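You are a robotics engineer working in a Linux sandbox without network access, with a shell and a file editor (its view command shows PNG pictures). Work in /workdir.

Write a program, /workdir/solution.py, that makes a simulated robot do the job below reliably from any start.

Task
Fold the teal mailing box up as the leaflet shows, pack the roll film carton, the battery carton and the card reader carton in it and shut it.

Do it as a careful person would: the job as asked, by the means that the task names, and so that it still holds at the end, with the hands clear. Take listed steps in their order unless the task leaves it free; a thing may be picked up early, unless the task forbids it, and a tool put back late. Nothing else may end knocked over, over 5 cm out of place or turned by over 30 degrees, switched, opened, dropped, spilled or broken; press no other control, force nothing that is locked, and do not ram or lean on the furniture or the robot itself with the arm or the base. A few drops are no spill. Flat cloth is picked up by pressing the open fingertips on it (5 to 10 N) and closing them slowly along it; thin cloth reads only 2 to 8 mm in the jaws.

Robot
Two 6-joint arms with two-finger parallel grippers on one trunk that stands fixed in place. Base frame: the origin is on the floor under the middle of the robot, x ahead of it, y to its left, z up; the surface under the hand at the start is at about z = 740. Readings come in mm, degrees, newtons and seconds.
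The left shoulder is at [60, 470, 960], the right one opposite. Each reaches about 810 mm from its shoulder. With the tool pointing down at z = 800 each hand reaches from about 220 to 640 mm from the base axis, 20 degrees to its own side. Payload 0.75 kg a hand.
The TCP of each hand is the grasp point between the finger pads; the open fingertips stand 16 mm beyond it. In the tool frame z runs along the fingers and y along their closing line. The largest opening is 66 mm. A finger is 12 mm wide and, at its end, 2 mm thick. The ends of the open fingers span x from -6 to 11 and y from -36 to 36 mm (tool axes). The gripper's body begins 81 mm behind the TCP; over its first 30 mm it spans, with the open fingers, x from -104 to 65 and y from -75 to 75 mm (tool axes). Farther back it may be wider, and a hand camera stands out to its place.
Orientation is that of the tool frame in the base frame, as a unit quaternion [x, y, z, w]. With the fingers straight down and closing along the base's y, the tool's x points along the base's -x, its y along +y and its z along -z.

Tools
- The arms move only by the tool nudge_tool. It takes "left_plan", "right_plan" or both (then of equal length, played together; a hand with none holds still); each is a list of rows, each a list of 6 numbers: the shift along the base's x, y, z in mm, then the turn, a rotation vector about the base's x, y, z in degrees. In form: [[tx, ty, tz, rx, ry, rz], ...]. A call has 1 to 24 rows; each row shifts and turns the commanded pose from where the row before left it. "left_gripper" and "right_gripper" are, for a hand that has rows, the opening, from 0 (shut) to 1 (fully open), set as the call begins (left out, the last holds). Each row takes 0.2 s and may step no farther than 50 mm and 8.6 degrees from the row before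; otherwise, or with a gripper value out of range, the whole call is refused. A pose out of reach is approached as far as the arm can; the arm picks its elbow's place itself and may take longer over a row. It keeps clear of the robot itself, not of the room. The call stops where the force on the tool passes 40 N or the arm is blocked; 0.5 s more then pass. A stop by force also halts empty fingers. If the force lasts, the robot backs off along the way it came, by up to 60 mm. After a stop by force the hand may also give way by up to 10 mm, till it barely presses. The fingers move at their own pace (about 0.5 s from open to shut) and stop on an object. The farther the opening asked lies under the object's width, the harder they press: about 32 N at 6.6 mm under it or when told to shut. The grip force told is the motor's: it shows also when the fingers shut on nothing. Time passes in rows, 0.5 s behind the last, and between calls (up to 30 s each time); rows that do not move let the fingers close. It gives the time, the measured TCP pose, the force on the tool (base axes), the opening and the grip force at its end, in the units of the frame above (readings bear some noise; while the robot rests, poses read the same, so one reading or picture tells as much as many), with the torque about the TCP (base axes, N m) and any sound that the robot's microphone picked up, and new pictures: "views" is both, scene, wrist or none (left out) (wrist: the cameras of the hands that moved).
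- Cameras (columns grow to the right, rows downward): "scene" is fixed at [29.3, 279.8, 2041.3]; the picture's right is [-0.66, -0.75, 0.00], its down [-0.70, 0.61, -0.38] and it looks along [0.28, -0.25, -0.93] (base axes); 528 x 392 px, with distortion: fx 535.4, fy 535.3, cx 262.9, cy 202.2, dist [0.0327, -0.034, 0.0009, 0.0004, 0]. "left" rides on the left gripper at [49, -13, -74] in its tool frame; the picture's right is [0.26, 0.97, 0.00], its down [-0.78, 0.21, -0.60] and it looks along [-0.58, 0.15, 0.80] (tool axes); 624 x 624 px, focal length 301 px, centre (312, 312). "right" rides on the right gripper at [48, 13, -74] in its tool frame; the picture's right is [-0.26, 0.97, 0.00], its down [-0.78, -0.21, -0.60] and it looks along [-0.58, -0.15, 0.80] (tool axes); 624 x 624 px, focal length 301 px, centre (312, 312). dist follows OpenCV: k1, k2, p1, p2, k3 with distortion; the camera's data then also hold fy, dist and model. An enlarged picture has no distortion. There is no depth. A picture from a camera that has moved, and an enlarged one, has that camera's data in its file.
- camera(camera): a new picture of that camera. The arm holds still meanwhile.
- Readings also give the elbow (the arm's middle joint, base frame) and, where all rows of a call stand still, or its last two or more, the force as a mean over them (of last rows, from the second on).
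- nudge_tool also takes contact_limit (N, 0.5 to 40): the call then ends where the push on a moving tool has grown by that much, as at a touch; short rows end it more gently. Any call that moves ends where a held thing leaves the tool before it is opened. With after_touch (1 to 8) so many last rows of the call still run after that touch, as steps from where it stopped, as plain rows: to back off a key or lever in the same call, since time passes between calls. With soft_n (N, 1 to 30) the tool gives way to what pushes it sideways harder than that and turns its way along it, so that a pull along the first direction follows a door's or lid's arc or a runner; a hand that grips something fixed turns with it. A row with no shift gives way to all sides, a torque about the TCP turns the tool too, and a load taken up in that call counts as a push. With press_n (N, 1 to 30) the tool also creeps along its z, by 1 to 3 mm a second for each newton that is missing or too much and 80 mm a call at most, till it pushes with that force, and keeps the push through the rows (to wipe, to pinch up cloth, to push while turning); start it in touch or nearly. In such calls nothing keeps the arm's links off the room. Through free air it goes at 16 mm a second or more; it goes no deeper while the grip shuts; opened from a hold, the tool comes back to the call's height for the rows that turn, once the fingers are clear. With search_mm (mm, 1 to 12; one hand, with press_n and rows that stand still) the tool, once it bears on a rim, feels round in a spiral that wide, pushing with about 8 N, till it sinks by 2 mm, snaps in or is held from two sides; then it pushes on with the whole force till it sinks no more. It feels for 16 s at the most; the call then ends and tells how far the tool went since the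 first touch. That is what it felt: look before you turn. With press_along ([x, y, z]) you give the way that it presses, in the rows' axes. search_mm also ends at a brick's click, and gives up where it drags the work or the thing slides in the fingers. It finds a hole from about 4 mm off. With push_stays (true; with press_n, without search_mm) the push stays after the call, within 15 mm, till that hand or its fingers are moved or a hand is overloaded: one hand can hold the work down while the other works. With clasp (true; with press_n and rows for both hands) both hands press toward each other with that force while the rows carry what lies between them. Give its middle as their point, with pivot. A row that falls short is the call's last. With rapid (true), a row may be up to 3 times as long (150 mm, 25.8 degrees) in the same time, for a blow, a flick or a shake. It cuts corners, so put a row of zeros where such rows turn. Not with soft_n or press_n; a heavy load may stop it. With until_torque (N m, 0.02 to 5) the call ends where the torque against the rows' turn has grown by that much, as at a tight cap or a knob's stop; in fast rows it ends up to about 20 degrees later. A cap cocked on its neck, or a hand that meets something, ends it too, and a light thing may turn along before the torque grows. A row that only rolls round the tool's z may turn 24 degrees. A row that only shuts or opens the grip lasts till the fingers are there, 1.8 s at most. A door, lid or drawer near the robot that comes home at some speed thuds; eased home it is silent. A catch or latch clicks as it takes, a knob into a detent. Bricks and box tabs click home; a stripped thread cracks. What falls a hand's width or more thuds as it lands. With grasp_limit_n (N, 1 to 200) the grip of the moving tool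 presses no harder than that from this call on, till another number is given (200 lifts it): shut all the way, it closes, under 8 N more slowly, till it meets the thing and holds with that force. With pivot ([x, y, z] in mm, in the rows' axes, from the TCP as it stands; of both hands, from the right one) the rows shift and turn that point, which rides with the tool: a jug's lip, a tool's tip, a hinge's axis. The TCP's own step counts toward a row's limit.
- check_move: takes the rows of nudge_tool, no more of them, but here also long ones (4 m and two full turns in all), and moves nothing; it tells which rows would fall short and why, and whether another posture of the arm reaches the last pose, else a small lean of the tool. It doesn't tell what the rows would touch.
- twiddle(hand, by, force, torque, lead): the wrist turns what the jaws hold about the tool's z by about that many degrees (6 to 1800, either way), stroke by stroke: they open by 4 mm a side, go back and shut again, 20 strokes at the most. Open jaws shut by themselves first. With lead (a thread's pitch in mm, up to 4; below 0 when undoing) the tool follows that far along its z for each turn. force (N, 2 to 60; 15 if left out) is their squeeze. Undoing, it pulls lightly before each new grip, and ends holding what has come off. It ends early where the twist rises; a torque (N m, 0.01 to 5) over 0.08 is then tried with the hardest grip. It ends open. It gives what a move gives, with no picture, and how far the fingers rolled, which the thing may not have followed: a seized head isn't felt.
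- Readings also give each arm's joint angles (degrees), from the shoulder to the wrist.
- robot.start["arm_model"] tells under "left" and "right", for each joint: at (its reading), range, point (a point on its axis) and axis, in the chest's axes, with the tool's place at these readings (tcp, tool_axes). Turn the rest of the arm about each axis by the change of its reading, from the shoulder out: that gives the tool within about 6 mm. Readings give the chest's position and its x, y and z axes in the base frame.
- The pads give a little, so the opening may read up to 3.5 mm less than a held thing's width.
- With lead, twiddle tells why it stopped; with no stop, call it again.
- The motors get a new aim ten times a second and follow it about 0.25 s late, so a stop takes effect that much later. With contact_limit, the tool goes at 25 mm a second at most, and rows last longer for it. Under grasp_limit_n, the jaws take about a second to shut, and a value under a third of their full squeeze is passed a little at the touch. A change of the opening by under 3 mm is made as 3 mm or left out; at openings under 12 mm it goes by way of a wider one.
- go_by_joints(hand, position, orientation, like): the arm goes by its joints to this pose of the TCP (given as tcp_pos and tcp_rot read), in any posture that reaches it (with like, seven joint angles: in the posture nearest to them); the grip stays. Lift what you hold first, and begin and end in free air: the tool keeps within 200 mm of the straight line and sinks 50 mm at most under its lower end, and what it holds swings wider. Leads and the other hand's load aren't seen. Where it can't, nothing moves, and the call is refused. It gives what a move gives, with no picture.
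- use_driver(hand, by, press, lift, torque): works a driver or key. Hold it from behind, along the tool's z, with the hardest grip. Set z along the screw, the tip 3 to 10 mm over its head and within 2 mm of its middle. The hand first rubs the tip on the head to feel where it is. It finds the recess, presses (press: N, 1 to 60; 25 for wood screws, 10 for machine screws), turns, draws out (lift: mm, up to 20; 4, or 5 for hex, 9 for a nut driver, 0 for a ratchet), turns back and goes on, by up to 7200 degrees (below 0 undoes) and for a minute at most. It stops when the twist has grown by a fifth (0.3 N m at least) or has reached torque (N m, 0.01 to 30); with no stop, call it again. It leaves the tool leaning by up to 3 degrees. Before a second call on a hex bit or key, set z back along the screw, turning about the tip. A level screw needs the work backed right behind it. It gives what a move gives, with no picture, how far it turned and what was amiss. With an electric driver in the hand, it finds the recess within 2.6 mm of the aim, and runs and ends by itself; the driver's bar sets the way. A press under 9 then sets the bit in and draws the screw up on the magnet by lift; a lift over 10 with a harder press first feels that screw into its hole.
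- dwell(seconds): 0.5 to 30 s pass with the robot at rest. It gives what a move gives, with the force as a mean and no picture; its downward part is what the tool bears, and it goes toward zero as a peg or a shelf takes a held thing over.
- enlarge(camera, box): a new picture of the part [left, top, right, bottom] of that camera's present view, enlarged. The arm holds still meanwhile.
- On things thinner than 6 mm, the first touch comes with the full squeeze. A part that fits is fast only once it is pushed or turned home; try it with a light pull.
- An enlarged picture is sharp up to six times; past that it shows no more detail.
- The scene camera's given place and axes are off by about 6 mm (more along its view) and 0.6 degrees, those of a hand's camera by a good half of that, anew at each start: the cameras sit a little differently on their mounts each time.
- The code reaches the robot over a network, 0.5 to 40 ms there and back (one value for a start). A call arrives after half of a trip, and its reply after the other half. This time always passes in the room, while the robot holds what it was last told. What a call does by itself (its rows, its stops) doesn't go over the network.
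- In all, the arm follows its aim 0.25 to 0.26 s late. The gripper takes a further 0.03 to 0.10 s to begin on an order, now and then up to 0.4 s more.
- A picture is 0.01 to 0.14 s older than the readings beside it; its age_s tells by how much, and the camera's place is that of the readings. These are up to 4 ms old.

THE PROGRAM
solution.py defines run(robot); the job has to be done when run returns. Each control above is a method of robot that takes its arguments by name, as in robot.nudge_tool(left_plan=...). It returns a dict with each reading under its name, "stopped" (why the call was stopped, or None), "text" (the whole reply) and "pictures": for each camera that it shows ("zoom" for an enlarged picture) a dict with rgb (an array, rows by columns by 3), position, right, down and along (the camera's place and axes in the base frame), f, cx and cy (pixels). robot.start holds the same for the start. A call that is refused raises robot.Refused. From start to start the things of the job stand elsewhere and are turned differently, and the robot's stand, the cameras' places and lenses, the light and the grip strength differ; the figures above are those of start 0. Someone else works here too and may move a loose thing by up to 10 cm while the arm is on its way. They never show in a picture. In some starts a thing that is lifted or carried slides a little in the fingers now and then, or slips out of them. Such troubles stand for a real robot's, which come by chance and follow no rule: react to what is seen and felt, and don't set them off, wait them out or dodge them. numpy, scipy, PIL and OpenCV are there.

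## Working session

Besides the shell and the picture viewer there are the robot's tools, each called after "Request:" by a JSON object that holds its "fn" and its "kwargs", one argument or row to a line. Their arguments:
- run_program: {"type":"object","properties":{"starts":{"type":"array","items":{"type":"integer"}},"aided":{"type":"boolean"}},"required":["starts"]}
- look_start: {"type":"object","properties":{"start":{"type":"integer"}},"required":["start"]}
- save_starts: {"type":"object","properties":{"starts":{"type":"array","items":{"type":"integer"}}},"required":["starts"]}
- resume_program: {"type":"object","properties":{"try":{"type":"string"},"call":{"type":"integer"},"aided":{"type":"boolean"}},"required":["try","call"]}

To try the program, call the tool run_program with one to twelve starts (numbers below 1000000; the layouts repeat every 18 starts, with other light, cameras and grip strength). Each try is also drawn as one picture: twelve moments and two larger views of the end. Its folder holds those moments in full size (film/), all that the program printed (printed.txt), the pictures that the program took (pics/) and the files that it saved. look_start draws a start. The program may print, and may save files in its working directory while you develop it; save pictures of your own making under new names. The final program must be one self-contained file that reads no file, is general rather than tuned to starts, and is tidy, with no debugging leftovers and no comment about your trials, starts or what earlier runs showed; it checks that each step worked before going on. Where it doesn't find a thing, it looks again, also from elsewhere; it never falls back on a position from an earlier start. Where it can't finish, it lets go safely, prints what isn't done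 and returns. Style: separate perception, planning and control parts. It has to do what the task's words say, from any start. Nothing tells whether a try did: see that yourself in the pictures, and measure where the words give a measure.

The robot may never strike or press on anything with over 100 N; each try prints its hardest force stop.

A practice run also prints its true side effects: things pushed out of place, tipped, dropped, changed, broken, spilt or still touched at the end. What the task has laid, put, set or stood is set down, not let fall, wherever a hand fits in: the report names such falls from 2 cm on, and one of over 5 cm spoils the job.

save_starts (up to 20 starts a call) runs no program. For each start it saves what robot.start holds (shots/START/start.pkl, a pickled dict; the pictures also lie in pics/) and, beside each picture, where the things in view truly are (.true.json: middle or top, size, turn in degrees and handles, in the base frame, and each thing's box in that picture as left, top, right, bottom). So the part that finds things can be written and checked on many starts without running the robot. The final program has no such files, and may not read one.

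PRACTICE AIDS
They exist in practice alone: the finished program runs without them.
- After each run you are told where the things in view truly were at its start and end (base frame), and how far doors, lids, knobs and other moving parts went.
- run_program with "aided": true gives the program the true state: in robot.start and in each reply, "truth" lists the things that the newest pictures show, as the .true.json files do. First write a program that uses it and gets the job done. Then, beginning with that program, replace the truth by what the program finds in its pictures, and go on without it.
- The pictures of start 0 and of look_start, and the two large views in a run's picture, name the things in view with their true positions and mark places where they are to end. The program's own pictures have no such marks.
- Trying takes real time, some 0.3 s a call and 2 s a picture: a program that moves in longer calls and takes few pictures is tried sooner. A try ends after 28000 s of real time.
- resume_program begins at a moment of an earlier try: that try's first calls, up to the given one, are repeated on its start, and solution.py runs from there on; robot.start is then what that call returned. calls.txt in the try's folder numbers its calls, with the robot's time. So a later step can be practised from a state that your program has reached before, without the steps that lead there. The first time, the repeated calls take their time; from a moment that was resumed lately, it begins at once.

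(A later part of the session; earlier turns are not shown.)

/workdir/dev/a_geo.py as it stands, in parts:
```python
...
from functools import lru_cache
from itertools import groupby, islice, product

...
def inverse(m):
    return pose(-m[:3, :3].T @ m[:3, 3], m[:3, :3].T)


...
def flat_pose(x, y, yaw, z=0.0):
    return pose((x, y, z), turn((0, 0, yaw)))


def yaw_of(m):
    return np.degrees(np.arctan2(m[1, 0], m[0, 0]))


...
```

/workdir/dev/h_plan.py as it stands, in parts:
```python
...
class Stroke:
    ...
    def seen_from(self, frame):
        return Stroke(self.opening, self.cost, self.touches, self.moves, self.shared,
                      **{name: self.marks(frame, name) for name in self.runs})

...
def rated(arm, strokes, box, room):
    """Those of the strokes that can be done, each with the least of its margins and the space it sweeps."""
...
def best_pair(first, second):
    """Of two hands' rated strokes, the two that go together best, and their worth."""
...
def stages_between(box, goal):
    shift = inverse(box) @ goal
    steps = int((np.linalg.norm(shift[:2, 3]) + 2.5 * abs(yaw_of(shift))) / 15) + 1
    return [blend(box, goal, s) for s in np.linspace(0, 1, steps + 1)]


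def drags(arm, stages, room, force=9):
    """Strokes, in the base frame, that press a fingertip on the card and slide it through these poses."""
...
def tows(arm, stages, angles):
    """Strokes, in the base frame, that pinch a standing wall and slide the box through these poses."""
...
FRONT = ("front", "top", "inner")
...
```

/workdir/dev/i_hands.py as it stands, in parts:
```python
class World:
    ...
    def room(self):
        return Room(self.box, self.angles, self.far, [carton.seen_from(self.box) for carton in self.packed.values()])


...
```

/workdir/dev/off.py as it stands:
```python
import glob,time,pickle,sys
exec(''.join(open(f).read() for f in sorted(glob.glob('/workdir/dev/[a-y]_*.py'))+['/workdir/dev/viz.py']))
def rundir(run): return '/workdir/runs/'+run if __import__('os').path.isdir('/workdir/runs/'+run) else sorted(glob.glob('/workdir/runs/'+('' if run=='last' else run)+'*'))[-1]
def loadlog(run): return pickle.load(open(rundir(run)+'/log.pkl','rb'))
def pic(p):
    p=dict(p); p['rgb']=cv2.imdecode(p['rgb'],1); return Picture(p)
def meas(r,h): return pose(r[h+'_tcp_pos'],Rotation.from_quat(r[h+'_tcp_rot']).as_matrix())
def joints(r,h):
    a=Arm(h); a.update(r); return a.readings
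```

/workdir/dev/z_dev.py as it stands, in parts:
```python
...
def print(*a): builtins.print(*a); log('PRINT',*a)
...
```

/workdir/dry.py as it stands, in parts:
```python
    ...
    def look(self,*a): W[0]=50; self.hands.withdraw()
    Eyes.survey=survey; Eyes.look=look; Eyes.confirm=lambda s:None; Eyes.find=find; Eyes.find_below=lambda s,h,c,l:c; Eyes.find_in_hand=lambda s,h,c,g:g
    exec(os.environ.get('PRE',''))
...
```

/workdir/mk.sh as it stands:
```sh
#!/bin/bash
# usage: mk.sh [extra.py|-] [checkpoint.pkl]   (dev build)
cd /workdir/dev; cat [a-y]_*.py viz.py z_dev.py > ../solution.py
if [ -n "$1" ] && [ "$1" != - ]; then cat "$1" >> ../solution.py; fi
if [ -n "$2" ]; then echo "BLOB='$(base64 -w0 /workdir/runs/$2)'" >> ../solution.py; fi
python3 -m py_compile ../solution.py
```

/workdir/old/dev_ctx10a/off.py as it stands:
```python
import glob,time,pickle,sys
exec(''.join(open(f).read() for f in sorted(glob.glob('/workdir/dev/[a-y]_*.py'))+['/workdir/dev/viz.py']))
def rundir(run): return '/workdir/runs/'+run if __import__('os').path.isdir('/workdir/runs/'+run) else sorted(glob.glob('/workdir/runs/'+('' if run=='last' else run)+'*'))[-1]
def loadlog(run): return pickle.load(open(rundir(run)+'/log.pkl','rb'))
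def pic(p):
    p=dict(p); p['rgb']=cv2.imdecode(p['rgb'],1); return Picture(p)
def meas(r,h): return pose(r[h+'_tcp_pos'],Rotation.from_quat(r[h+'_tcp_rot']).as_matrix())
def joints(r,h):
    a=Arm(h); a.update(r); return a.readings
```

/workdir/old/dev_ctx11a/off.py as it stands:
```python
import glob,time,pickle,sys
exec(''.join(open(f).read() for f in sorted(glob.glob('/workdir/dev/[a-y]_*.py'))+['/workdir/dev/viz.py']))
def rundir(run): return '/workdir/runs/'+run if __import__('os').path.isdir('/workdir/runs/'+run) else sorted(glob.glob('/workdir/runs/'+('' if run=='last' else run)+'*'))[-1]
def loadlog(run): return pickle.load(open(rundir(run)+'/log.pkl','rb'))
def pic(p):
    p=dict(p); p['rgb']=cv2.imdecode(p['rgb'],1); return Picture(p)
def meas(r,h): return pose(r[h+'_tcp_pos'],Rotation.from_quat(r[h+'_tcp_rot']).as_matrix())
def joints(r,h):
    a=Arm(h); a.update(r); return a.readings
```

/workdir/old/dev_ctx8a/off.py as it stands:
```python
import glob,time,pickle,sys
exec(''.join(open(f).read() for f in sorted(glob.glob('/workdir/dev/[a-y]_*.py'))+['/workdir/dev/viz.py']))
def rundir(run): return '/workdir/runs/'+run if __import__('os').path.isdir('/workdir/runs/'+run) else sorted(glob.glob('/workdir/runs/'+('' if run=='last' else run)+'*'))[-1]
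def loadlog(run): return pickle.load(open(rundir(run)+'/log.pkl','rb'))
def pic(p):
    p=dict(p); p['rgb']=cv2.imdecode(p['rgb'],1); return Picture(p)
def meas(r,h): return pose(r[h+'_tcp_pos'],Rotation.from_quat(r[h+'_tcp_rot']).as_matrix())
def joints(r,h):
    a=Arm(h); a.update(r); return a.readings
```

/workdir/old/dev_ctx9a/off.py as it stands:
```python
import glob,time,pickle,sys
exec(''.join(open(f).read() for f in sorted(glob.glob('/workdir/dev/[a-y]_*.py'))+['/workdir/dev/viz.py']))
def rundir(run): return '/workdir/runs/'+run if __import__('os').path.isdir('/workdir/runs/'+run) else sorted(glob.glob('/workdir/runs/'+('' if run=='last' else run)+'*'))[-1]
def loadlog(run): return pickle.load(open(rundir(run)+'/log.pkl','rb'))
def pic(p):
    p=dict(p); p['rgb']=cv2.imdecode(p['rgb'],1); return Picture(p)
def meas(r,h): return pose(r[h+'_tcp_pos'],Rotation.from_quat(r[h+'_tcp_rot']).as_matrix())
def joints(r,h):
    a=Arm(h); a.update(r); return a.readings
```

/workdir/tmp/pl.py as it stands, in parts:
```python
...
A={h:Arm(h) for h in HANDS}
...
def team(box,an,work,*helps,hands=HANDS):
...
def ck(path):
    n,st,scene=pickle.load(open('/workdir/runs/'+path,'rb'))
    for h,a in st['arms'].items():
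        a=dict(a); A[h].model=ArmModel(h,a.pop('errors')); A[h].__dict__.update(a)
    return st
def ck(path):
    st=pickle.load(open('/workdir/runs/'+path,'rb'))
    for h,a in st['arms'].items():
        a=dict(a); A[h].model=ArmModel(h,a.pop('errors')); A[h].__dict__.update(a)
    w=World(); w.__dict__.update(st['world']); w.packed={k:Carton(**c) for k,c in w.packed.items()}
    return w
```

```bash
cd /workdir && sed -n 1,380p dev/h_plan.py
```

```text
def facing(z, x):
    """Tool axes with the fingers along z and the tool's x as near to x as may be."""
    z = unit(z)
    y = unit(np.cross(z, x))
    return np.stack([np.cross(y, z), y, z], 1)


def leaning(heading, lean, roll=0.0):
    """Tool axes: fingers down but tipped by `lean` toward the compass direction `heading`, the camera on the
    side they come from, then rolled about the fingers."""
    return turn(EZ * heading) @ turn(EY * -lean) @ np.diag([-1.0, 1, -1]) @ turn(EZ * roll)


def placed(point, axes, tool_point=(3, 0, 16)):
    """The tool pose with these axes that puts a point of the tool (the tip of the shut fingers) at a place."""
    return pose(np.asarray(point, float) - axes @ tool_point, axes)


READY = vec(30, 10, 100, 0, 60, 0)


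def posture(arm, tool):
    """Joint angles for a tool pose with the wrist bent the usual way; None if there are none."""
    q = arm.kin.solve(tool, READY)
    if q is not None and q[4] < 0:
        q = np.r_[q[:3], wrap(q[3] + 180), -q[4], wrap(q[5] + 180)]
    if q is not None:
        q[3:] = wrap(q[3:])
    return q if arm.kin.margin(q) > 4 else None


def bearing(arm, point):
    return np.degrees(np.arctan2(*(np.asarray(point)[1::-1] - arm.kin.shoulder[1::-1])))


def finger_section(opening, back):
    """Points on the fingers' surface at this distance behind their end, in the tool's frame."""
    low, high = -2 - 0.38 * min(back, 71), 8.5 + 0.176 * back + max(0, min(back, 66) - 54) * 0.57
    faces = 0.1 * back, 1.5 + min(0.435 * back, 15.5 + 0.176 * back)
    return np.array([(x, side * (opening / 2 + y), 16 - back)
                     for y in faces for x in np.linspace(low, high, 3) for side in (-1, 1)])


@lru_cache
def finger_points(opening):
    return np.concatenate([finger_section(opening, back) for back in (0, 4, 9, 14, 20, 27, 35, 44, 54, 66, 78)])


def block(xs, ys, zs, spacing=20):
    axes = [np.linspace(a, b, int(abs(b - a) / spacing) + 2) for a, b in (xs, ys, zs)]
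    return np.stack(np.meshgrid(*axes), -1).reshape(-1, 3)


BODY = np.concatenate([block((-22, 20), (-76, 76), (-74, -100)), block((-110, -40), (-26, 26), (-90, -140)),
                       block((20, 63), (-25, 25), (-71, -90)), block((-25, 25), (-30, 30), (-110, -220))])


def hand_points(tool, opening):
    return apply(tool, np.concatenate([finger_points(opening), BODY]))


def parking(arm, eye):
    """A posture at the arm's own side in which it hides little of the table from the scene camera."""
    rays = np.concatenate([block((190, 540), (-60, 470), (TABLE_Z, TABLE_Z), 35),
                           block((290, 620), (-390, -100), (TABLE_Z, TABLE_Z), 35)]) - eye
    rays /= np.linalg.norm(rays, axis=1)[:, None]
    choices = []
    for rank, (x, y, z) in enumerate(((300, 480, 980), (280, 560, 940), (240, 640, 900), (130, 720, 900), (20, 740, 900))):
        point = vec(x, -y * arm.kin.sign, z)
        q = posture(arm, placed(point, leaning(bearing(arm, point), 0)))
        if q is not None:
            tool, joints, _ = arm.kin.chain(q)
            links = np.concatenate([np.linspace(joints[1:3], joints[2:4], 8).reshape(-1, 3), apply(tool, BODY[::4])])
            apart = np.linalg.norm(np.cross(links[:, None] - eye, rays), axis=2).min(0)
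            choices.append(((apart < 40).sum() + 3 * rank, q))
    return min(choices, key=lambda choice: choice[0])[1]


def overlook(arm, point, height):
    """A tool pose from which the hand's camera looks down on a point of the table."""
    heading = bearing(arm, point)
    reach = np.clip(np.linalg.norm(point[:2] - arm.kin.shoulder[:2]) - 0.5 * height, 220, 480)
    return placed((*arm.kin.shoulder[:2] + reach * vec(cosd(heading), sind(heading)), point[2] + height), leaning(heading, 0))


def survey_postures(arm, box):
    """Postures from which the hand's camera sees the flat blank from many sides, one after the other."""
    middle = apply(box, (0, 50, 0))
    middle[:2] = np.clip(middle[:2], (280, -50), (400, 200))
    heading = bearing(arm, middle)
    postures = []
    for swing, lean, roll, height in ((0, 5, 0, 140), (-60, 30, 10, 105), (-60, 35, 80, 100), (0, 40, 130, 100),
                                      (60, 35, 50, 95), (50, 30, -50, 115), (0, 45, -120, 95), (0, 20, -70, 95)):
        axes = leaning(heading + swing, lean, roll + swing)
        sight = axes @ nominal_mount(arm.hand)[:3, 2]
        tip = middle + height * EZ - np.r_[unit(sight[:2]) * min(90, -height * np.hypot(*sight[:2]) / sight[2]), 0]
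        for back in range(0, 200, 10):
            tool = placed(tip - back * vec(cosd(heading), sind(heading), 0), axes)
            tool[0, 3] -= max(0.0, hand_points(tool, 66)[:, 0].max() - 470)
            q = posture(arm, tool)
            if q is not None and 35 < q[2] < 150 and abs(q[3]) < 95 and 18 < q[4] < 115:
                postures.append(q)
                break
    return postures


def crease_frame(angles, name):
    """A frame on a crease, in the box's frame: x along the crease's axis, y the way the panel points at an
    angle of zero, z the way it folds."""
    parent, point, axis, _ = PANELS[name]
    return panel_poses(angles)[parent] @ pose(point, np.stack([axis, np.cross(EZ, axis), EZ], 1))


def on_arc(frame, angle, radius, along=0.0, lift=0.0):
    """The point at this radius on a panel folded by this angle, `lift` off its middle plane toward its inside."""
    return apply(frame, (along, radius * cosd(angle) - lift * sind(angle), radius * sind(angle) + lift * cosd(angle)))


def lowest_tip(axes, opening=0.0, side=1):
    """The point of a finger's end that touches a level surface first."""
    slope = axes[2, 0]
    return vec(3.25 if abs(slope) < 0.03 else -2 if slope > 0 else 8.5, side * opening / 2, 16)


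class Room:
    """What a hand has to keep clear of."""

    FAR, FAR_SLOPE = 490.0, 0.5
    RIGHT, RIGHT_HEIGHT = -60.0, 42.0

    def __init__(self, box, angles, far=FAR, cartons=()):
        self.table, self.far = box[2, 3], far
        self.cards = {name: (inverse(box @ m), np.r_[PANELS[name][3].min(0), 0], np.r_[PANELS[name][3].max(0), CARD])
                      for name, m in panel_poses(angles).items()}
        self.lying = {name for name, m in panel_poses(angles).items() if m[2, 2] > 0.99}
        for carton in cartons:
            self.cards[carton.name] = inverse(carton.place), carton.size * (-0.5, -0.5, 0), carton.size * (0.5, 0.5, 1)

    def to_card(self, points, but=()):
        nearest = np.inf
        for name, (back, low, high) in self.cards.items():
            if name not in but:
                p = apply(back, points)
                nearest = min(nearest, np.linalg.norm(np.maximum(np.maximum(low - p, p - high), 0), axis=1).min())
        return nearest

    def clearance(self, tools, opening, working=True, but=()):
        """The least distance (mm) of a hand at these poses. Working fingers may touch the table and the card."""
        fingers, body = (np.concatenate([apply(tool, part) for tool in tools]) for part in (finger_points(opening), BODY))
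        x, y, z = np.concatenate([fingers, body]).T
        free = body if working else np.concatenate([fingers, body])
        height = z - self.table
        return min(np.maximum(x - PLATE_X, z - PLATE_Z).min(),
                   np.maximum(self.far + self.FAR_SLOPE * height - x, self.RIGHT - y).min(),
                   np.maximum(y - self.RIGHT, height - self.RIGHT_HEIGHT).min() if not working else np.inf,
                   free[:, 2].min() - self.table, self.to_card(free, but) - 4)


def slack(arm, tools):
    """How many degrees the arm keeps from its joints' ends, from a stretched elbow and from a straight wrist."""
    q, least = posture(arm, tools[0]), np.inf
    for tool in tools:
        q = None if q is None else arm.kin.solve(tool, q)
        if q is None:
            return -99.0
        least = min(least, arm.kin.margin(q) - 3, q[2] - 27, q[4] - 10, 110 - abs(q[3]))
    return least


def strained_slack(arm, mark, opening):
    """A push is made by aiming beyond the mark. That aim, too, has to be in reach and clear of the robot."""
    q = posture(arm, mark.tool)
    if q is None:
        return -99.0
    q = q + arm.strain_of(q, mark.push)
    x, _, z = hand_points(arm.kin.forward(q), opening).T
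    return min(3 * (arm.kin.margin(q) - 2), np.maximum(x - PLATE_X, z - PLATE_Z).min())


def swept(tools, opening):
    return cKDTree(np.concatenate([hand_points(tool, opening) for tool in tools]))


def gap(first, second):
    """The least distance between the spaces that two hands sweep."""
    small, large = sorted((first, second), key=lambda tree: tree.n)
    return min(large.query(small.data, distance_upper_bound=40)[0].min(), 40.0)


class Stroke:
    """A way for one hand to do something: an opening (mm) and named runs of marks in the box's frame.
    `cost` tells how much less it is liked than others. `touches` names the standing panels that the fingers
    may come near, `moves` the panels that will have left their place, and `shared` the runs for which the other
    hand's work is planned, if not all."""

    def __init__(self, opening, cost=0.0, touches=PANELS, moves=(), shared=(), **runs):
        self.opening, self.cost, self.runs = opening, cost, runs
        self.touches, self.moves, self.shared = touches, moves, shared

    def marks(self, box, *names):
        return [mark.seen_from(box) for name in names or self.runs for mark in self.runs[name]]

    def seen_from(self, frame):
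        return Stroke(self.opening, self.cost, self.touches, self.moves, self.shared,
                      **{name: self.marks(frame, name) for name in self.runs})

    def tools(self, box, *names):
        kept = []
        for mark in self.marks(box, *names):
            if all(np.abs(mark.tool - tool).max() > 10 or np.abs(mark.tool - tool)[:3, :3].max() > 0.15 for tool in kept):
                kept.append(mark.tool)
        return kept

    @property
    def widest(self):
        return max(mark.opening or self.opening for marks in self.runs.values() for mark in marks)


ENOUGH = 16.0


def rated(arm, strokes, box, room):
    """Those of the strokes that can be done, each with the least of its margins and the space it sweeps."""
    found = []
    for stroke in strokes:
        tools = stroke.tools(box)
        margin = min(slack(arm, tools), ENOUGH)
        if margin > 0:
            margin = min(margin, strained_slack(arm, max(stroke.marks(box), key=lambda mark: mark.push @ mark.push),
                                                stroke.widest))
        if margin > 0:
            descent = np.concatenate([apply(tools[0], finger_points(stroke.opening)) + z * EZ for z in range(0, 41, 8)])
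            margin = min(margin, room.clearance(tools, stroke.widest, but=stroke.moves), 3 * (room.to_card(descent) - 3))
        if margin > 0 and stroke.touches is not PANELS:
            fingers = np.concatenate([apply(tool, finger_points(stroke.opening)) for tool in tools])
            margin = min(margin, 2 * (room.to_card(fingers, room.lying.union(stroke.touches)) - 4))
        if margin > 0:
            found.append((margin, stroke, swept(stroke.tools(box, *stroke.shared), stroke.widest)))
    return found


def best_pair(first, second):
    """Of two hands' rated strokes, the two that go together best, and their worth."""
    def worth(a, b, apart=np.inf):
        margin = min(a[0], b[0], apart - 12)
        return margin - a[1].cost - b[1].cost if margin > 0 else -np.inf

    best = -np.inf, None, None
    for a, b in sorted(product(first, second), key=lambda pair: -worth(*pair)):
        if worth(a, b) <= best[0]:
            break
        best = max(best, (worth(a, b, gap(a[2], b[2])), a[1], b[1]), key=lambda choice: choice[0])
    return best


def best_team(work, *helps):
    """The rated stroke of one hand that goes best with each of several jobs of the other hand.
    Gives its worth, the stroke and the other hand's strokes."""
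    best = -np.inf,
    for choice in sorted(work, key=lambda choice: choice[1].cost - choice[0]):
        if choice[0] - choice[1].cost <= best[0]:
            break
        pairs = [best_pair([choice], job) for job in helps]
        worth = min((pair[0] for pair in pairs), default=choice[0] - choice[1].cost)
        best = max(best, (worth, choice[1], *(pair[2] for pair in pairs)), key=lambda team: team[0])
    return best


def route(arm, goal, opening, room, other, lowest=0, forced=False):
    """A clear path in free air, no lower than this over the table, from where the arm is aimed to a tool pose,
    which it comes down on. If `forced`, the best path is taken however tight it is."""
    end = posture(arm, goal)
    if end is None:
        raise Trouble(f"the {arm.hand} hand can't reach {goal[:3, 3].round()}")
    width, best = max(opening, round(arm.opening)), (-np.inf, None)
    for back, height in product((0, 50, 110, 200), (50, 100, 150, 220, 290)):
        over = []
        for tool in (arm.aimed_tool, goal):
            rise = pose((0, 0, max(room.table + max(height, lowest) - apply(tool, (3, 0, 16))[2], 0))) @ tool
            over.append([rise, pose(back * unit(vec(0, -arm.kin.sign, 0))) @ rise])
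        try:
            up = arm.line([Mark(tool) for tool in over[0]], (arm.aim, NO_PUSH))
            down = arm.line([Mark(tool) for tool in over[1]], (end, NO_PUSH))[::-1]
        except Trouble:
            continue
        across = arm.swing(down[0][0], up[-1][0])
        tools = [arm.kin.forward(q) for q in np.linspace(up[-1][0], down[0][0], 2 * len(across) + 1)]
        margin = min(room.clearance(tools, width, working=False) - 4, min(q[4] for q, _ in up + down) - 6, 12)
        if other:
            margin = min(margin, gap(swept(tools, width), swept([other.tool], round(other.opening))) - 8)
        if margin > best[0]:
            best = margin, up + across + down[1:] + [(end, NO_PUSH)]
        if margin >= 12:
            break
    if best[1] is None or best[0] < -2 and not forced:
        raise Trouble(f"the {arm.hand} hand finds no clear way")
    return [step for step, before in zip(best[1], [None] + best[1])
            if before is None or np.abs(step[0] - before[0]).max() > 1e-3]


def holds(arm, box, spots, force=19):
    """Strokes that press the shut fingers on the card at one of these spots."""
    for rank, spot in enumerate(spots):
        for axes, lean in natural_axes(arm, box, (*spot, 0), (0, 10, 20, 28, 36, 44, 52), swings=(0, 25, 50)):
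            over, on = (placed((*spot, z), axes, lowest_tip(axes)) for z in (CARD + 12, CARD))
            yield Stroke(0, 1.5 * rank + lean / 20, (), press=[Mark(over), Mark(on, speed=40), Mark(on, -force * EZ)])


def next_stage(box, station):
    """Where to slide the box next on its way to a station. A blank that has to turn far does so about its middle,
    where there is room for that, and by no more than the fingertips can follow at one go."""
    left = yaw_of(inverse(box) @ station)
    if abs(left) < 50:
        return station
    yaw = yaw_of(box) + left / np.ceil(abs(left) / 42)
    return flat_pose(378, 175, yaw, box[2, 3]) @ pose((0, -58, 0))


def stages_between(box, goal):
    shift = inverse(box) @ goal
    steps = int((np.linalg.norm(shift[:2, 3]) + 2.5 * abs(yaw_of(shift))) / 15) + 1
    return [blend(box, goal, s) for s in np.linspace(0, 1, steps + 1)]


def drags(arm, stages, room, force=9):
    """Strokes, in the base frame, that press a fingertip on the card and slide it through these poses."""
    box = stages[0]
    own = -arm.kin.sign * stages[len(stages) // 2][1, :2]
    spots = [np.clip((0, 40) + radius * own, (-65, -100), (65, 225)) for radius in (85, 135, 45, 5)]
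    for margin, stroke, _ in rated(arm, holds(arm, box, spots, force), box, room):
        last = stroke.runs["press"][-1]
        way = [(stage @ last.tool)[:3, 3] for stage in stages]
        pull = 0.8 * force * unit(way[-1] - way[0] + 1e-6)
        yield Stroke(0, stroke.cost + (ENOUGH - margin) / 2, moves=PANELS, press=stroke.marks(box),
                     slide=[Mark(stage @ last.tool, last.push + pull) for stage in stages])


def tows(arm, stages, angles):
    """Strokes, in the base frame, that pinch a standing wall and slide the box through these poses."""
    locked = is_locked(angles)
    walls = ["front"] if locked else [name for name in ("sideL", "sideR") if angles[name] > 45]
    for name, along, lean, tilt, flip in product(walls, (0, -30, 30), (0, 14, -14, 28, -28), (0, 6), (1, -1)):
        wall = crease_frame({}, name) @ pose(rotation=turn(EX * (90 if locked else angles[name])))
        axes = turn(EX * -tilt) @ turn(EZ * lean) @ facing(-EY, flip * EX)
        over, on = (wall @ placed((along, height, 3.5 * locked), axes) for height in (74, 37))
        yield Stroke(36, abs(along) / 30 + abs(lean) / 14 + tilt / 3 + 5 * (arm.kin.sign * stages[0][1, 1] < 0),
                     moves=PANELS,
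                     grip=[Mark(stages[0] @ over), Mark(stages[0] @ on)] + [Mark(stages[0] @ on, opening=0)] * 5,
                     slide=[Mark(stage @ on, speed=100) for stage in stages],
                     ease=[Mark(stages[-1] @ on, opening=36)] * 2 + [Mark(stages[-1] @ over, opening=36)])


def normal_at(frame, angle):
    return frame[:3, :3] @ (0, -sind(angle), cosd(angle))


def radial_at(frame, angle):
    return frame[:3, :3] @ (0, cosd(angle), sind(angle))


WIDTHS = dict(sideL=53.3, sideR=53.3, inner=52.1, wingL=45.0, wingR=45.0, flap=44.5)


def across_crease(name):
    """Ways to set the open jaws across a crease: the cost, the place along it, the tool's axes in the crease's
    frame, the side of the tool whose finger is the outer one, and the lean along the crease."""
    places = dict(wingL=(207, 195), wingR=(-207, -195), inner=(0, -15, 15)).get(name, (0, -25, 25, -45, 45))
    for (rank, along), lean, side in product(enumerate(places), (0, 12, -12, 25, -25), (1, -1)):
        yield 1.5 * rank + abs(lean) / 16, along, turn(EY * lean) @ np.diag([-side, side, -1.0]), side, lean


def levers(name, press=21):
    """Strokes that lift a panel's edge off the table. One fingertip presses on the card just inside the crease,
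    the jaws pinch between there and the edge, and the hand rocks over. The fingertip's lower corner leads.
    All along the hand pushes toward the crease, so that the squeeze bears on the edge."""
    frame, width = crease_frame({}, name), WIDTHS[name]
    for (cost, along, axes, side, lean), highest in product(across_crease(name), (47, 42)):
        def rocked(rock, span, back, height=0.0, down=0.0, inward=0.0, **more):
            turned = frame[:3, :3] @ turn(EX * rock) @ turn(EZ * -5 * np.sign(lean)) @ axes
            pivot = apply(frame, (along, -back, CARD / 2 + height))
```

```bash
cd /workdir && sed -n 380,740p dev/h_plan.py
```

```text
            pivot = apply(frame, (along, -back, CARD / 2 + height))
            return Mark(placed(pivot, turned, lowest_tip(turned, span, -side)), -down * EZ - inward * frame[:3, 1], **more)

        span = int(width + 11)
        yield Stroke(span, cost + (47 - highest) / 2,
                     press=[rocked(-3, span, 3.5, 15, opening=span), rocked(-3, span, 3.5, speed=40, opening=span),
                            rocked(-3, span, 3.5, 0, press, opening=span)],
                     pinch=[rocked(-3, width + 3, 4, 0, press, 3, speed=10, opening=0)] * 3,
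                     lift=[rocked(highest * share, width + 2, 6 + 3 * share, 0, press, 7, speed=30)
                           for share in (0.07, 0.2, 0.4, 0.6, 0.8, 1)]
                     + [rocked(highest - 5, width + 1, 8, 0, 4, speed=30)],
                     back=[rocked(highest - 10, span, 8, 5, opening=span)] * 2 + [rocked(15, span, 3, 14, opening=span)])


def folds(angles, name, deepest, opening=64):
    """Strokes in which the outer finger's inner face gets behind a panel's raised edge, takes it all the way and
    lets it come back."""
    frame, first = crease_frame(angles, name), 12 if angles[name] < 45 else angles[name] - 10
    for cost, along, axes, side, _ in across_crease(name):
        axes = frame[:3, :3] @ turn(EX * -11) @ axes

        def behind(angle, beyond=0.0, depth=9.0):
            slant = min(angle + 17, 90)
            radius = WIDTHS[name] + beyond - depth * sind(slant)
            point = on_arc(frame, angle, radius, along, -CARD / 2 - depth * cosd(slant))
            return placed(point, axes, lowest_tip(axes, opening, side))

        yield Stroke(opening, cost,
                     fold=[Mark(behind(first, 9 * (first < 30)), speed=80), Mark(behind(first + 1), speed=60)]
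                     + [Mark(behind(a), 5 * normal_at(frame, a) - 3 * radial_at(frame, a), 80)
                        for a in np.linspace(first + 9, deepest, max(int(deepest - first) // 12, 2))]
                     + [Mark(behind(deepest), -18 * EZ)] * 2 * (deepest > 160),
                     ease=[Mark(behind(a)) for a in np.arange(deepest - 18, 0.59 * deepest - 35, -18)])


FRONT = ("front", "top", "inner")


def on_inner_wall(front, top, inner, radius, along=0.0):
    """A point on the outer face of the inner wall with the three creases at these angles, and the way into that face."""
    m = panel_poses(dict(front=front, top=top, inner=inner))["inner"]
    return apply(m, (along, PANELS["inner"][1][1] - radius, 0)), m[:3, 2]


def front_lifts(angles, highest=64):
    """Strokes that take the inner wall by its faces and raise the front wall with it."""
    first, top, inner = (angles[name] for name in FRONT)
    rests = 0.59 * (highest - 16)
    for along, lean, flip in product((0, 25, -25), (0, 12, -12, 24, -24), (1, -1)):
        def at(front, bend=0.0, radius=27, **more):
            point, into = on_inner_wall(front, top, inner + bend, radius, along)
            tilt = np.clip(90 - front - top - inner - bend, -8, 26)
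            axes = turn(EX * tilt) @ turn(EY * lean) @ facing(-EZ, flip * EX)
            return Mark(placed(point + into * CARD / 2, axes), speed=80, **more)

        bends = np.interp(np.linspace(0, 1, 7), (0, 0.3, 1), (0, 8, 40 - top - inner))
        yield Stroke(36, abs(along) / 25 + abs(lean) / 12, moves=FRONT,
                     grip=[at(first, radius=70), at(first)] + [at(first, opening=0)] * 3,
                     lift=[at(front, bend) for front, bend in zip(np.linspace(first, highest, 7), bends)] + [at(rests + 3)],
                     ease=[at(rests + 3, opening=36)] * 2 + [at(rests + 3, radius=70, opening=36)])


def inner_creasings(angles):
    """Strokes that crease the inner wall alone. The flank of the shut fingers bears on its raised end and swings
    it up while pushing hard toward the front wall, which keeps the strip between the two flat."""
    hinge = vec(0, PANELS["top"][1][1], CARD / 2)
    resting = on_inner_wall(*(angles[name] for name in FRONT), WIDTHS["inner"])[0]
    for lean, flip, last_tilt in product((0, 12, -12, 24, -24), (1, -1), (15, 8, 0)):
        def at(end, force=NO_PUSH, tilt=0.0):
            axes = turn(EX * -tilt) @ turn(EY * lean) @ facing(-EZ, flip * EX)
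            return Mark(touching(axes, end, EY, 14), force, 50)

        def bearing_on(top, inner, force):
            end, into = on_inner_wall(0, top, inner, WIDTHS["inner"])
            return at(end, force * unit(hinge - end) + min(6, top / 3) * into, last_tilt * inner / 90)

        start = np.maximum(resting, (0, -np.inf, 19))
        yield Stroke(0, abs(lean) / 24 + (15 - last_tilt) / 4,
                     press=[at(start - 12 * EY), at(start), at(start, 8 * unit(hinge - start)), bearing_on(12, 8, 16)],
                     fold=[bearing_on(15, inner, force) for inner, force in
                           ((12, 25), (22, 25), (35, 22), (48, 18), (60, 15), (72, 13), (84, 12))],
                     ease=[at(on_inner_wall(0, 15, 84, WIDTHS["inner"])[0], tilt=last_tilt), at(on_inner_wall(0, 5, 30, 62)[0] + 12 * EZ)])


def rolls(angles, along):
    """Strokes in which one finger stands the front wall up and tips the inner wall over the ears (`tip`), and later
    rolls it down while the other finger comes down outside the front wall, till the two pinch the walls together.
    The tipping ends with a step back: a front wall that leans in would be in the way of the side walls."""
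    low, end = (on_inner_wall(*(angles[name] for name in FRONT), radius)[0] for radius in (22, 55))
    first, radius = np.degrees(np.arctan2(low[2], -71.5 - low[1])), np.hypot(low[2], 71.5 + low[1])
    for lean, tilt in product((0, 12, -12, 24, -24), (15, 24)):
        def at(y, z, push=(0, 0), opening=64, slant=1.0):
            axes = turn(EX * (4 + (tilt - 4) * slant)) @ turn(EY * lean * slant) @ np.diag([-1.0, 1, -1])
            return Mark(placed((along, y, z), axes, lowest_tip(axes, max(opening, 9))), (0, *push), 70, opening)

        def inside(y, z, opening, push=(0, 0)):
            return at(y, z, push, opening, opening / 64)

        arc = [at(-71.5 - r * cosd(a), 1.5 + r * sind(a), (4 * sind(a), 4 * cosd(a)), opening)
               for a, r, opening in zip(np.linspace(min(first, 110), 119, 7), np.linspace(max(radius, 70), 77, 7),
                                        (24, 24, 44, 44, 64, 64, 64))]
        yield Stroke(24, abs(lean) / 12 + (tilt > 20), shared=["tip"],
                     tip=[at(min(low[1], end[1]) - 16, max(low[2], 30), opening=24), *arc,
                          at(-33, 65, (0, -5)), at(-41, 64, (-2, -5))],
                     roll=[at(-25, 57, (1, -6)), at(-24, 44, (0, -7)), inside(-29, 31, 54, (-2, -6)),
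                           inside(-36, 22, 42, (-2, -4))],
                     pinch=[inside(-47, 20, 29)] * 2 + [inside(-63, 20, 0)] * 3,
                     ease=[inside(-48, 20, 40), inside(-42, 45, 50), inside(-40, 80, 50)],
                     undo=[inside(-36, 22, 42), inside(-26, 33, 56), at(-22, 48)],
                     back=[at(-26, 68), at(-45, 95), at(-70, 110)])


def strip_presses(places=(-66, 66, -55, 55), across=-68, force=17):
    """Strokes that press on the strip on top of the double front wall, the fingers' ends across it."""
    for along, lean, yaw, flip in product(places, (10, 20, 30), (0, 25, -25), (1, -1)):
        axes = turn(EZ * yaw) @ turn(EY * lean * np.sign(along)) @ facing(-EZ, flip * EY)
        over, on = (placed((along, across, z), axes) for z in (74, 60))
        yield Stroke(0, lean / 20 + abs(yaw) / 25 + (abs(along) > 60),
                     press=[Mark(over), Mark(on, speed=40), Mark(on, -force * EZ)])


def touching(axes, point, normal, depth):
    """The tool pose in which the shut fingers, `depth` mm behind their end, push on a point along a normal."""
    section = finger_section(0, depth)
    middle = section.mean(0)
    return placed(point - normal * ((section - middle) @ axes.T @ normal).max(), axes, middle)


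def natural_axes(arm, box, point, leans, rolls=(90, -90, 0, 180), swings=(0, 25)):
    """Tool axes, in the box's frame, that suit an arm at a point of the box, each with its lean."""
    for swing, lean, roll in product(swings, leans, rolls):
        if lean or not swing:
            yield box[:3, :3].T @ leaning(bearing(arm, apply(box, point)) + swing * arm.kin.sign, lean, roll), lean


def ear_pushes(arm, box, angles, name):
    """Strokes that swing an ear round its crease, far enough to stay, and let it come back. They push low and
    far out on the ear, since a push elsewhere tips the side wall instead. Once the side wall is held, the ear is
    pressed flat on it: it has to stay square, or the back wall would jam under it."""
    frame = crease_frame(angles, name)
    upward = np.sign(PANELS[name][3][0, 0] * PANELS[name][2][0])
    first, deepest, squeeze = (angles[name], 174, 11) if is_locked(angles) else (angles[name], 145, 0)
    for axes, lean in natural_axes(arm, box, on_arc(frame, 0, 0, 110 * upward), (10, 20, 30, 40), range(0, 360, 45),
                                   (-50, -25, 0, 25, 50, 75)):
        def at(angle, lift=-CARD / 2, force=0.0):
            normal = unit(normal_at(frame, angle) * (1, 1, 0))
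            point = on_arc(frame, angle, np.interp(angle, (30, 90), (55, 44)), 109 * upward)
            return Mark(touching(axes, point + lift * normal, normal, 6), force * normal, 80)

        def at_upper_edge(angle):
            upper = apply(inverse(frame @ pose(rotation=turn(EX * angle))) @ at(angle).tool, finger_section(0, 34))
            return upper[:, 1].min(), upper[:, 2].max()

        lever, overhang = at_upper_edge(first)
        if (lever > 38 or first > 45) and overhang < 30:
            yield Stroke(0, max(52 - lever, 0) / 2 * (first < 45) + max(overhang - 15, 0) / 2
                         + max(at_upper_edge(deepest)[1], 0) * squeeze / 20, moves=[name],
                         fold=[at(first, -max(overhang, 0) - 13)] + [at(a) for a in np.linspace(first, deepest, 11)]
                         + [at(deepest, force=squeeze)] * 2 * (squeeze > 0),
                         ease=[at(a) for a in np.arange(deepest - 25, 0.59 * deepest - 50, -22)])


def side_pushes(arm, box, angles, name, deepest=102, places=(0,)):
    """Strokes that push a side wall upright by its upper edge and let it come back."""
    frame = crease_frame(angles, name)
    inward = -frame[:3, 1]
    for rank, place in enumerate(places):
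        for axes, lean in natural_axes(arm, box, on_arc(frame, 90, 53), (0, 10, 20, 30, 40), range(0, 360, 45), (0, 25, 50)):
            def at(angle, lift=-CARD / 2):
                return Mark(touching(axes, on_arc(frame, angle, 53) + lift * inward + place * EY, inward, 22), speed=80)

            overhang = max(0.0, -axes[:, 2] @ inward)
            yield Stroke(0, 2 * rank + lean / 10 + 30 * overhang,
                         fold=[at(angles[name], -14), at(angles[name]), at(80), at(deepest)], ease=[at(60)])


def ear_presses(angles, name):
    """Strokes that pinch an ear and press it down on the base, which stands its side wall upright."""
    side = PANELS[name][0]
    x, y = np.sign(PANELS[name][3][0])

    def spot(angle):
        return apply(panel_poses({**angles, side: angle})[name], (x * 120, y * 116, CARD / 2))

    across = unit(panel_poses({**angles, side: 85})[name][:3, 2] * (1, 1, 0))
    across *= np.sign(across[1])
    for lean, tilt, flip in product((0, 14, -14, 28, -28), (0, 10), (1, -1)):
        along = np.cross(across, EZ)
        axes = turn(along * -tilt) @ turn(across * lean) @ np.stack([-flip * along, flip * across, -EZ], 1)
        start = spot(angles[side])
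        yield Stroke(26, abs(lean) / 14 + tilt / 5,
                     grip=[Mark(placed(start + 28 * EZ, axes)), Mark(placed(start, axes), speed=80)]
                     + [Mark(placed(start, axes), opening=0)] * 3,
                     press=[Mark(placed(spot(a), axes), -force * EZ, 60) for a, force in ((82, 6), (93, 11), (93, 11))],
                     ease=[Mark(placed(spot(86), axes), speed=60), Mark(placed(spot(86), axes), opening=26)])


PACKING = {"roll film": (0, 39.5, 0), "battery": (-31, -15, 90), "card reader": (31, -15, 90)}
HOLD = vec(73, 53)
HOVER = 78.0


def is_packed(carton):
    """Whether a carton, given in the box's frame, lies where it leaves room for the wings and the flap."""
    return (np.abs(carton.corners()[:, :2] - (0, 1.7)) < HOLD + 3).all()


def packing_places(carton, packed):
    """Free places for a carton in the box's frame: first those near the planned one that leave the most room."""
    x, y, yaw = PACKING[carton.name]
    taken = Room(pose(-1000 * EZ), {}, cartons=packed)
    rim = block(*[(-side / 2, side / 2) for side in carton.size[:2]], (5, 5), 6)
    free, chosen = [], []
    for dx, dy, turned in product(range(-96, 97, 4), range(-84, 85, 2), (0, 90)):
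        place = flat_pose(x + dx, y + dy, yaw + turned, CARD)
        points = apply(place, rim)
        spare = (HOLD + 2.5 - np.abs(points[:, :2] - (0, 1.7))).min()
        if spare > 1 and (spare := min(spare, taken.to_card(points), 4.5)) > 1:
            free.append((np.linalg.norm((dx, dy, turned / 3)) - 8 * spare, place))
    for _, place in sorted(free, key=lambda choice: choice[0]):
        if all(np.linalg.norm(place[:3, 3] - other[:3, 3]) > 7 for other in chosen):
            chosen.append(place)
            yield place


def carton_grips():
    """Tool poses, in a carton's frame, that grip it across its width, the best liked first."""
    for cost, lean, tilt in sorted((abs(lean) / 10 + abs(tilt) / 3, lean, tilt) for lean, tilt
                                   in product((0, 12, -12, 24, -24, 34, -34), (0, 5, -5, 10, -10))):
        for flip in (1, -1):
            yield cost, placed((0, 0, 5), turn(EX * tilt) @ turn(EY * lean) @ facing(-EZ, flip * EX), (-1, 0, 16))


def onto_carton(place, grip, opening):
    """A stroke, in the base frame, that lowers the hand to its grip on a carton at this place."""
    return Stroke(opening, touches=(), lower=[Mark(pose(z * EZ) @ place @ grip, speed=100) for z in (HOVER, 0)])


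def best_carry(arm, carton, goal, room):
    """The grip with which the arm can best take a carton to a place in the base frame.
    Gives its worth, the grip, and the carton's pose there."""
    def margin(place, grip, spare):
        found = rated(arm, [onto_carton(place, grip, min(carton.size[1] + spare, 66))], np.eye(4), room)
        return found[0][0] if found else -np.inf

    best = -np.inf,
    for cost, grip in carton_grips():
        if ENOUGH - cost <= best[0]:
            break
        taking = margin(carton.place, grip, 24)
        for place in (goal, goal @ flat_pose(0, 0, 180)) if taking - cost > best[0] else ():
            best = max(best, (min(taking, margin(place, grip, 9)) - cost, grip, place), key=lambda choice: choice[0])
    return best


COVER = ("back", "lid", "flap", "wingL", "wingR")
LID_CREASE, FLAP_CREASE = PANELS["lid"][1][1], PANELS["flap"][1][1]


def lid_lifts(angles):
    """Strokes that take the flap by its faces and raise the back wall and the lid with it."""
    for lean, flip, highest in product((0, 15, -15, 30, -30), (1, -1), (80, 70)):
        def at(back, flap, radius=22, **more):
            m = panel_poses(dict(back=back, flap=flap))["flap"]
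            axes = m[:3, :3] @ turn(EZ * lean) @ facing(-EY, flip * EX)
            return Mark(placed(apply(m, (0, FLAP_CREASE + radius, CARD / 2)), axes), speed=120, **more)

        back, flap = angles["back"] + 0.7 * angles["lid"], angles["flap"] + 0.3 * angles["lid"]
        rests = 0.59 * (highest - 16)
        yield Stroke(36, abs(lean) / 15 + (80 - highest) / 3, moves=COVER,
                     grip=[at(back, flap, 65), at(back, flap)] + [at(back, flap, opening=0)] * 3,
                     lift=[at(a, np.interp(a, (0, 45, 80), (flap, 55, 42))) for a in np.linspace(back, highest, 8)[1:]]
                     + [at(a, 50) for a in np.linspace(highest, rests, 4)[1:]],
                     ease=[at(rests, 50, opening=36)] * 2 + [at(rests, 50, 65, opening=36)])


SHUT_FINGERS = np.concatenate([finger_section(0, back) for back in range(0, 50, 2)])


def against(m, axes, y, end):
    """The tool pose in which the shut fingers touch the outer face of a panel (pose m) that ends at `end`,
    their tip at `y`."""
    tool = placed(apply(m, (0, y, 0)), axes)
    points = apply(inverse(m) @ tool, SHUT_FINGERS)
    return pose(-points[points[:, 1] <= end, 2].max() * m[:3, 2]) @ tool


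HANDED_OVER = dict(back=90, lid=44)


def lid_pushes(angles):
    """Strokes that push the lid over from behind till the wings are between the side walls, and later back the
    box up by its back wall."""
    for lean, swing, roll in product((30, 38), (0, 20, -20), (0, 90, 180, -90)):
        axes = leaning(swing - 90, lean, roll)

        def at(back, lid, radius, force=0.0, clear=0.0):
            m = panel_poses(dict(back=back, lid=lid))["lid"]
            return Mark(pose(clear * EY) @ against(m, axes, LID_CREASE + radius, FLAP_CREASE + 1), force * m[:3, 2], 120)

        back, lid, last = angles["back"], angles["lid"], HANDED_OVER["lid"]
        behind = against(panel_poses(dict(back=88))["back"], axes, LID_CREASE - 10, LID_CREASE + 1)
        yield Stroke(0, abs(swing) / 20 + (roll != 0), moves=COVER,
                     lift=[at(back, lid, 108, clear=45), at(back, lid, 108)]
                     + [at(a, lid, 108, 2) for a in np.linspace(back, 91, 6)[1:]],
                     fold=[at(91, a, 105, 3) for a in np.linspace(lid, last, 6)[1:]],
                     prop=[at(91, last, 105, clear=30), Mark(pose((0, 25, 20)) @ behind), Mark(pose(15 * EY) @ behind),
                           Mark(behind, speed=60)],
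                     brace=[Mark(behind, -3 * EY)],
                     ease=[Mark(pose(15 * EY) @ behind), Mark(pose((0, 25, 20)) @ behind)])


def flap_pushes(angles, force=20, span=50):
    """Strokes that first hold the box by its front wall and then take the lid over. With the jaws astride the
    flap's crease, one finger steers the flap in behind the front wall and the other brings the lid down."""
    over_box = Room(np.eye(4), {**angles, **HANDED_OVER})
    for lean, sideways, side in product((38, 46), (0, 12, -12), (1, -1)):
        def tilted(by):
            return turn(EX * by) @ turn(EY * sideways) @ np.diag([-side, side, -1.0])

        def on_flap(lid, flap, least=3, radius=30, clear=0.0):
            m = panel_poses(dict(back=89, lid=lid, flap=flap))["flap"]
            axes = tilted(max(np.degrees(np.arcsin(radius * sind(flap) / span)) + lid - 91, least))
            push = np.interp(flap, (angles["flap"], 105), (0, 4.5)) * m[:3, 2] - 2 * EZ * (least < 4)
            return Mark(placed(apply(m, (0, FLAP_CREASE + radius, -clear)), axes, lowest_tip(axes, span, -side)), push, 60, span)

        def on_lid(lid, tilt, force):
            m, axes = panel_poses(dict(back=89, lid=lid))["lid"], tilted(tilt)
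            return Mark(placed(apply(m, (0, FLAP_CREASE - 44, 0)), axes, lowest_tip(axes, 64, side)), -force * EZ, 60, 64)

        over, on = (placed((0, -68, z), tilted(lean), lowest_tip(tilted(lean))) for z in (72, 57.5))
        flap = angles["flap"]
        if over_box.to_card(hand_points(on, 0), set(PANELS) - set(COVER)) > 7:
            yield Stroke(0, abs(sideways) / 12, moves=COVER, shared=["press", "take"],
                         press=[Mark(over), Mark(on, speed=40), Mark(on, force * vec(0, 0.3, -1))],
                         take=[Mark(on), Mark(pose((0, -35, 20)) @ on), Mark(pose((0, -35, 115)) @ on),
                               on_flap(44, flap, lean, clear=16), on_flap(44, flap, lean), on_flap(53, flap + 14, lean)],
                         fold=[on_flap(54, flap + 16), on_flap(57, 80), on_flap(60, 92), on_flap(63, 101), on_flap(66, 105)],
                         tuck=[on_flap(71, 104), on_flap(76, 101)],
                         shut=[on_lid(77, 6, 6), on_lid(80, 0, 8), on_lid(86, 0, 10), on_lid(91, 3, 12), on_lid(91, 3, 18)],
                         ease=[on_lid(91, 3, 0), on_lid(85, 0, 0), on_lid(75, 0, 0)])


def lid_presses(angles):
    """Strokes that press the lid down near its flap."""
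    for lean, swing, roll in product((10, 20, 30), (0, 25, -25), (0, 90, 180, -90)):
        axes = leaning(swing + 90, lean, roll)

        def at(lid, force=0.0):
            m = panel_poses(dict(back=88, lid=lid))["lid"]
            return Mark(against(m, axes, FLAP_CREASE - 16, FLAP_CREASE), -force * EZ, 50)

        first = min(angles["lid"] + angles["back"] - 88, 88)
        yield Stroke(0, abs(swing) / 25 + lean / 20, moves=COVER,
                     press=[at(first - 10), at(first), at((first + 92) / 2, 6), at(92, 9), at(92, 20)],
                     ease=[at(92), at(86), at(78)])
```

```bash
cd /workdir && sed -i 's/^from itertools import groupby, islice, product/from itertools import groupby, islice, product, takewhile/' dev/a_geo.py && sed -i 's/Eyes.find_below=lambda s,h,c,l:c;/Eyes.find_below=lambda s,h,c,*a:c;/' dry.py && ./mk.sh - && time python3 dry.py 8; cat tmp/c4.py; cat tmp/pl.py
```

```text
The box is folded, packed and shut.
8 calls 328 sim s 772 real 54 |155.] |wall 16.0 |wall 10.1 |155.] |wall 15.6 |wall -2.4 1.0 |ear -8.4 9.4 |ear 6.1 |172.] |ear 9.6 |ear 13.5 |wall 9.7 |110.] |wall 12.2 |wall 6.3 |wall 7.7 |50.]) 9.6 14.0 |wing 13.2 |wing 11.0 |60.]) 9.6 16.0 |wing 15.5 |wing 9.2 |43.]) 10.2 16.0 |flap 16.0 |flap 12.3 |ear 3.5 |ear -1.1 |wall 10.4 |carto |carto |carto |lid 9.6 |home 15.5 15.5
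exec(open('tmp/pl.py').read())
for path,goal in (('054_start4/ck/276.pkl',(320,110,-10)),('054_start6/ck/358.pkl',(320,110,-10)),('054_start9/ck/192.pkl',(395,155,7)),('054_start9/ck/269.pkl',(320,110,-10)),('054_start13/ck/260.pkl',(320,110,-10)),('054_start14/ck/261.pkl',(320,110,-10))):
    w=ck(path); t0=time.time(); stages=stages_between(w.box,flat_pose(*goal,w.box[2,3])); room=w.room()
    R=[rated(arm,drags(arm,stages,room),np.eye(4),room) for arm in A.values()]
    worth,*S=best_pair(*R)
    print(path,w.box[:2,3],{k:round(w.angles[k]) for k in FRONT},[len(r) for r in R],round(worth,1) if worth>-99 else None,'%.1fs'%(time.time()-t0))
    for h,s in zip(HANDS,S):
        if s: print('    ',desc(h,s.seen_from(inverse(w.box)),w.box))
exec(open('/workdir/dev/off.py').read())
A={h:Arm(h) for h in HANDS}
def desc(h,s,box):
    t=s.tools(box); z=box[:3,:3].T@t[0][:3,2]; return f"{h} tip {apply(inverse(box)@t[0],(3,0,16)).round()} z {z.round(2)} x {(box[:3,:3].T@t[0][:3,0]).round(1)} q {posture(A[h],t[0]).round()} slack {slack(A[h],t):.0f} cost {s.cost:.1f}"
def team(box,an,work,*helps,hands=HANDS):
    room=Room(box,an)
    for h in hands:
        t0=time.time(); o=HANDS[1-HANDS.index(h)]
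        W=rated(A[h],work(A[h]),box,room)
        if not W: print(box[:2,3],round(yaw_of(box)),h,'none'); continue
        H=[rated(A[o],j(A[o]),box,room) for j in helps]
        if not helps:
            m,s,_=max(W,key=lambda c:c[0]-c[1].cost); w,S=m-s.cost,[s]
        else: w,*S=best_team(W,*H)
        print(box[:2,3],round(yaw_of(box)),h,len(W),[len(x) for x in H],'worth %.1f'%w,'%.1fs'%(time.time()-t0))
        if S:
            print('   ',desc(h,S[0],box),'clear %.0f'%room.clearance(S[0].tools(box),S[0].opening))
            for s in S[1:]: print('   ',desc(o,s,box),'gap %.0f'%gap(swept(S[0].tools(box),S[0].opening),swept(s.tools(box),s.opening)))
def ck(path):
    n,st,scene=pickle.load(open('/workdir/runs/'+path,'rb'))
    for h,a in st['arms'].items():
        a=dict(a); A[h].model=ArmModel(h,a.pop('errors')); A[h].__dict__.update(a)
    return st
def ck(path):
    st=pickle.load(open('/workdir/runs/'+path,'rb'))
    for h,a in st['arms'].items():
        a=dict(a); A[h].model=ArmModel(h,a.pop('errors')); A[h].__dict__.update(a)
    w=World(); w.__dict__.update(st['world']); w.packed={k:Carton(**c) for k,c in w.packed.items()}
    return w
real	0m55.296s
user	0m55.014s
sys	0m0.260s
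```

```bash
cd /workdir && cat > tmp/c5.py <<'E'
exec(open('tmp/pl.py').read())
for path,goal in (('054_start4/ck/276.pkl',(320,110,-10)),('054_start6/ck/358.pkl',(320,110,-10)),('054_start9/ck/269.pkl',(320,110,-10)),('054_start13/ck/260.pkl',(320,110,-10)),('054_start14/ck/261.pkl',(320,110,-10))):
    w=ck(path); t0=time.time(); stages=stages_between(w.box,flat_pose(*goal,w.box[2,3])); room=w.room()
    R=[rated(arm,drags(arm,stages,room),np.eye(4),room) for arm in A.values()]
    worth,*S=best_pair(*R)
    print(path,w.box[:2,3],round(yaw_of(w.box)),{k:round(w.angles[k]) for k in FRONT+('sideL','sideR')},[len(r) for r in R],round(worth,1) if worth>-99 else None,'%.1fs'%(time.time()-t0))
    team(w.box,w.angles,lambda arm:(s.seen_from(inverse(w.box)) for s in tows(arm,stages,w.angles)))
E
python3 tmp/c5.py
```

```text
054_start4/ck/276.pkl [319.1 148.6] -7 {'front': 52, 'top': 25, 'inner': 45, 'sideL': 75, 'sideR': 71} [128, 0] None 1.6s
[319.1 148.6] -7 left 25 [] worth 7.9 0.3s
    left tip [111.  -0.  71.] z [-0.3 -0.2 -0.9] x [-0.1  1.  -0.2] q [ 34.  45.  68.  22.  78. -67.] slack 14 cost 6.0 clear 14
[319.1 148.6] -7 right none
054_start6/ck/358.pkl [327.1 123.1] -6 {'front': 50, 'top': 28, 'inner': 54, 'sideL': 72, 'sideR': 71} [137, 3] -8.1 1.8s
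[327.1 123.1] -6 left 19 [] worth 3.5 0.3s
    left tip [110. -30.  72.] z [-0.3 -0.2 -0.9] x [ 0.1 -1.   0.2] q [ 38.  52.  54.  22.  82. 120.] slack 11 cost 7.0 clear 10
[327.1 123.1] -6 right none
054_start9/ck/269.pkl [400.4 152.4] 1 {'front': 22, 'top': 6, 'inner': 44, 'sideL': 68, 'sideR': 67} [140, 0] None 1.7s
[400.4 152.4] 1 left none
[400.4 152.4] 1 right none
054_start13/ck/260.pkl [320.2 140. ] -6 {'front': 39, 'top': 22, 'inner': 44, 'sideL': 85, 'sideR': 72} [118, 2] -12.7 1.7s
[320.2 140. ] -6 left 34 [] worth 9.0 0.4s
    left tip [109.   0.  72.] z [-0.3 -0.2 -0.9] x [ 0.1 -1.   0.2] q [ 34.  45.  68.  21.  77. 113.] slack 15 cost 6.0 clear 15
[320.2 140. ] -6 right none
054_start14/ck/261.pkl [327.4 126.2] -8 {'front': 51, 'top': 30, 'inner': 57, 'sideL': 87, 'sideR': 70} [115, 0] None 1.6s
[327.4 126.2] -8 left 26 [] worth 2.2 0.4s
    left tip [112. -30.  71.] z [-0.3 -0.2 -0.9] x [-0.1  1.  -0.2] q [ 38.  55.  50.  22.  86. -62.] slack 10 cost 7.0 clear 9
[327.4 126.2] -8 right none
```

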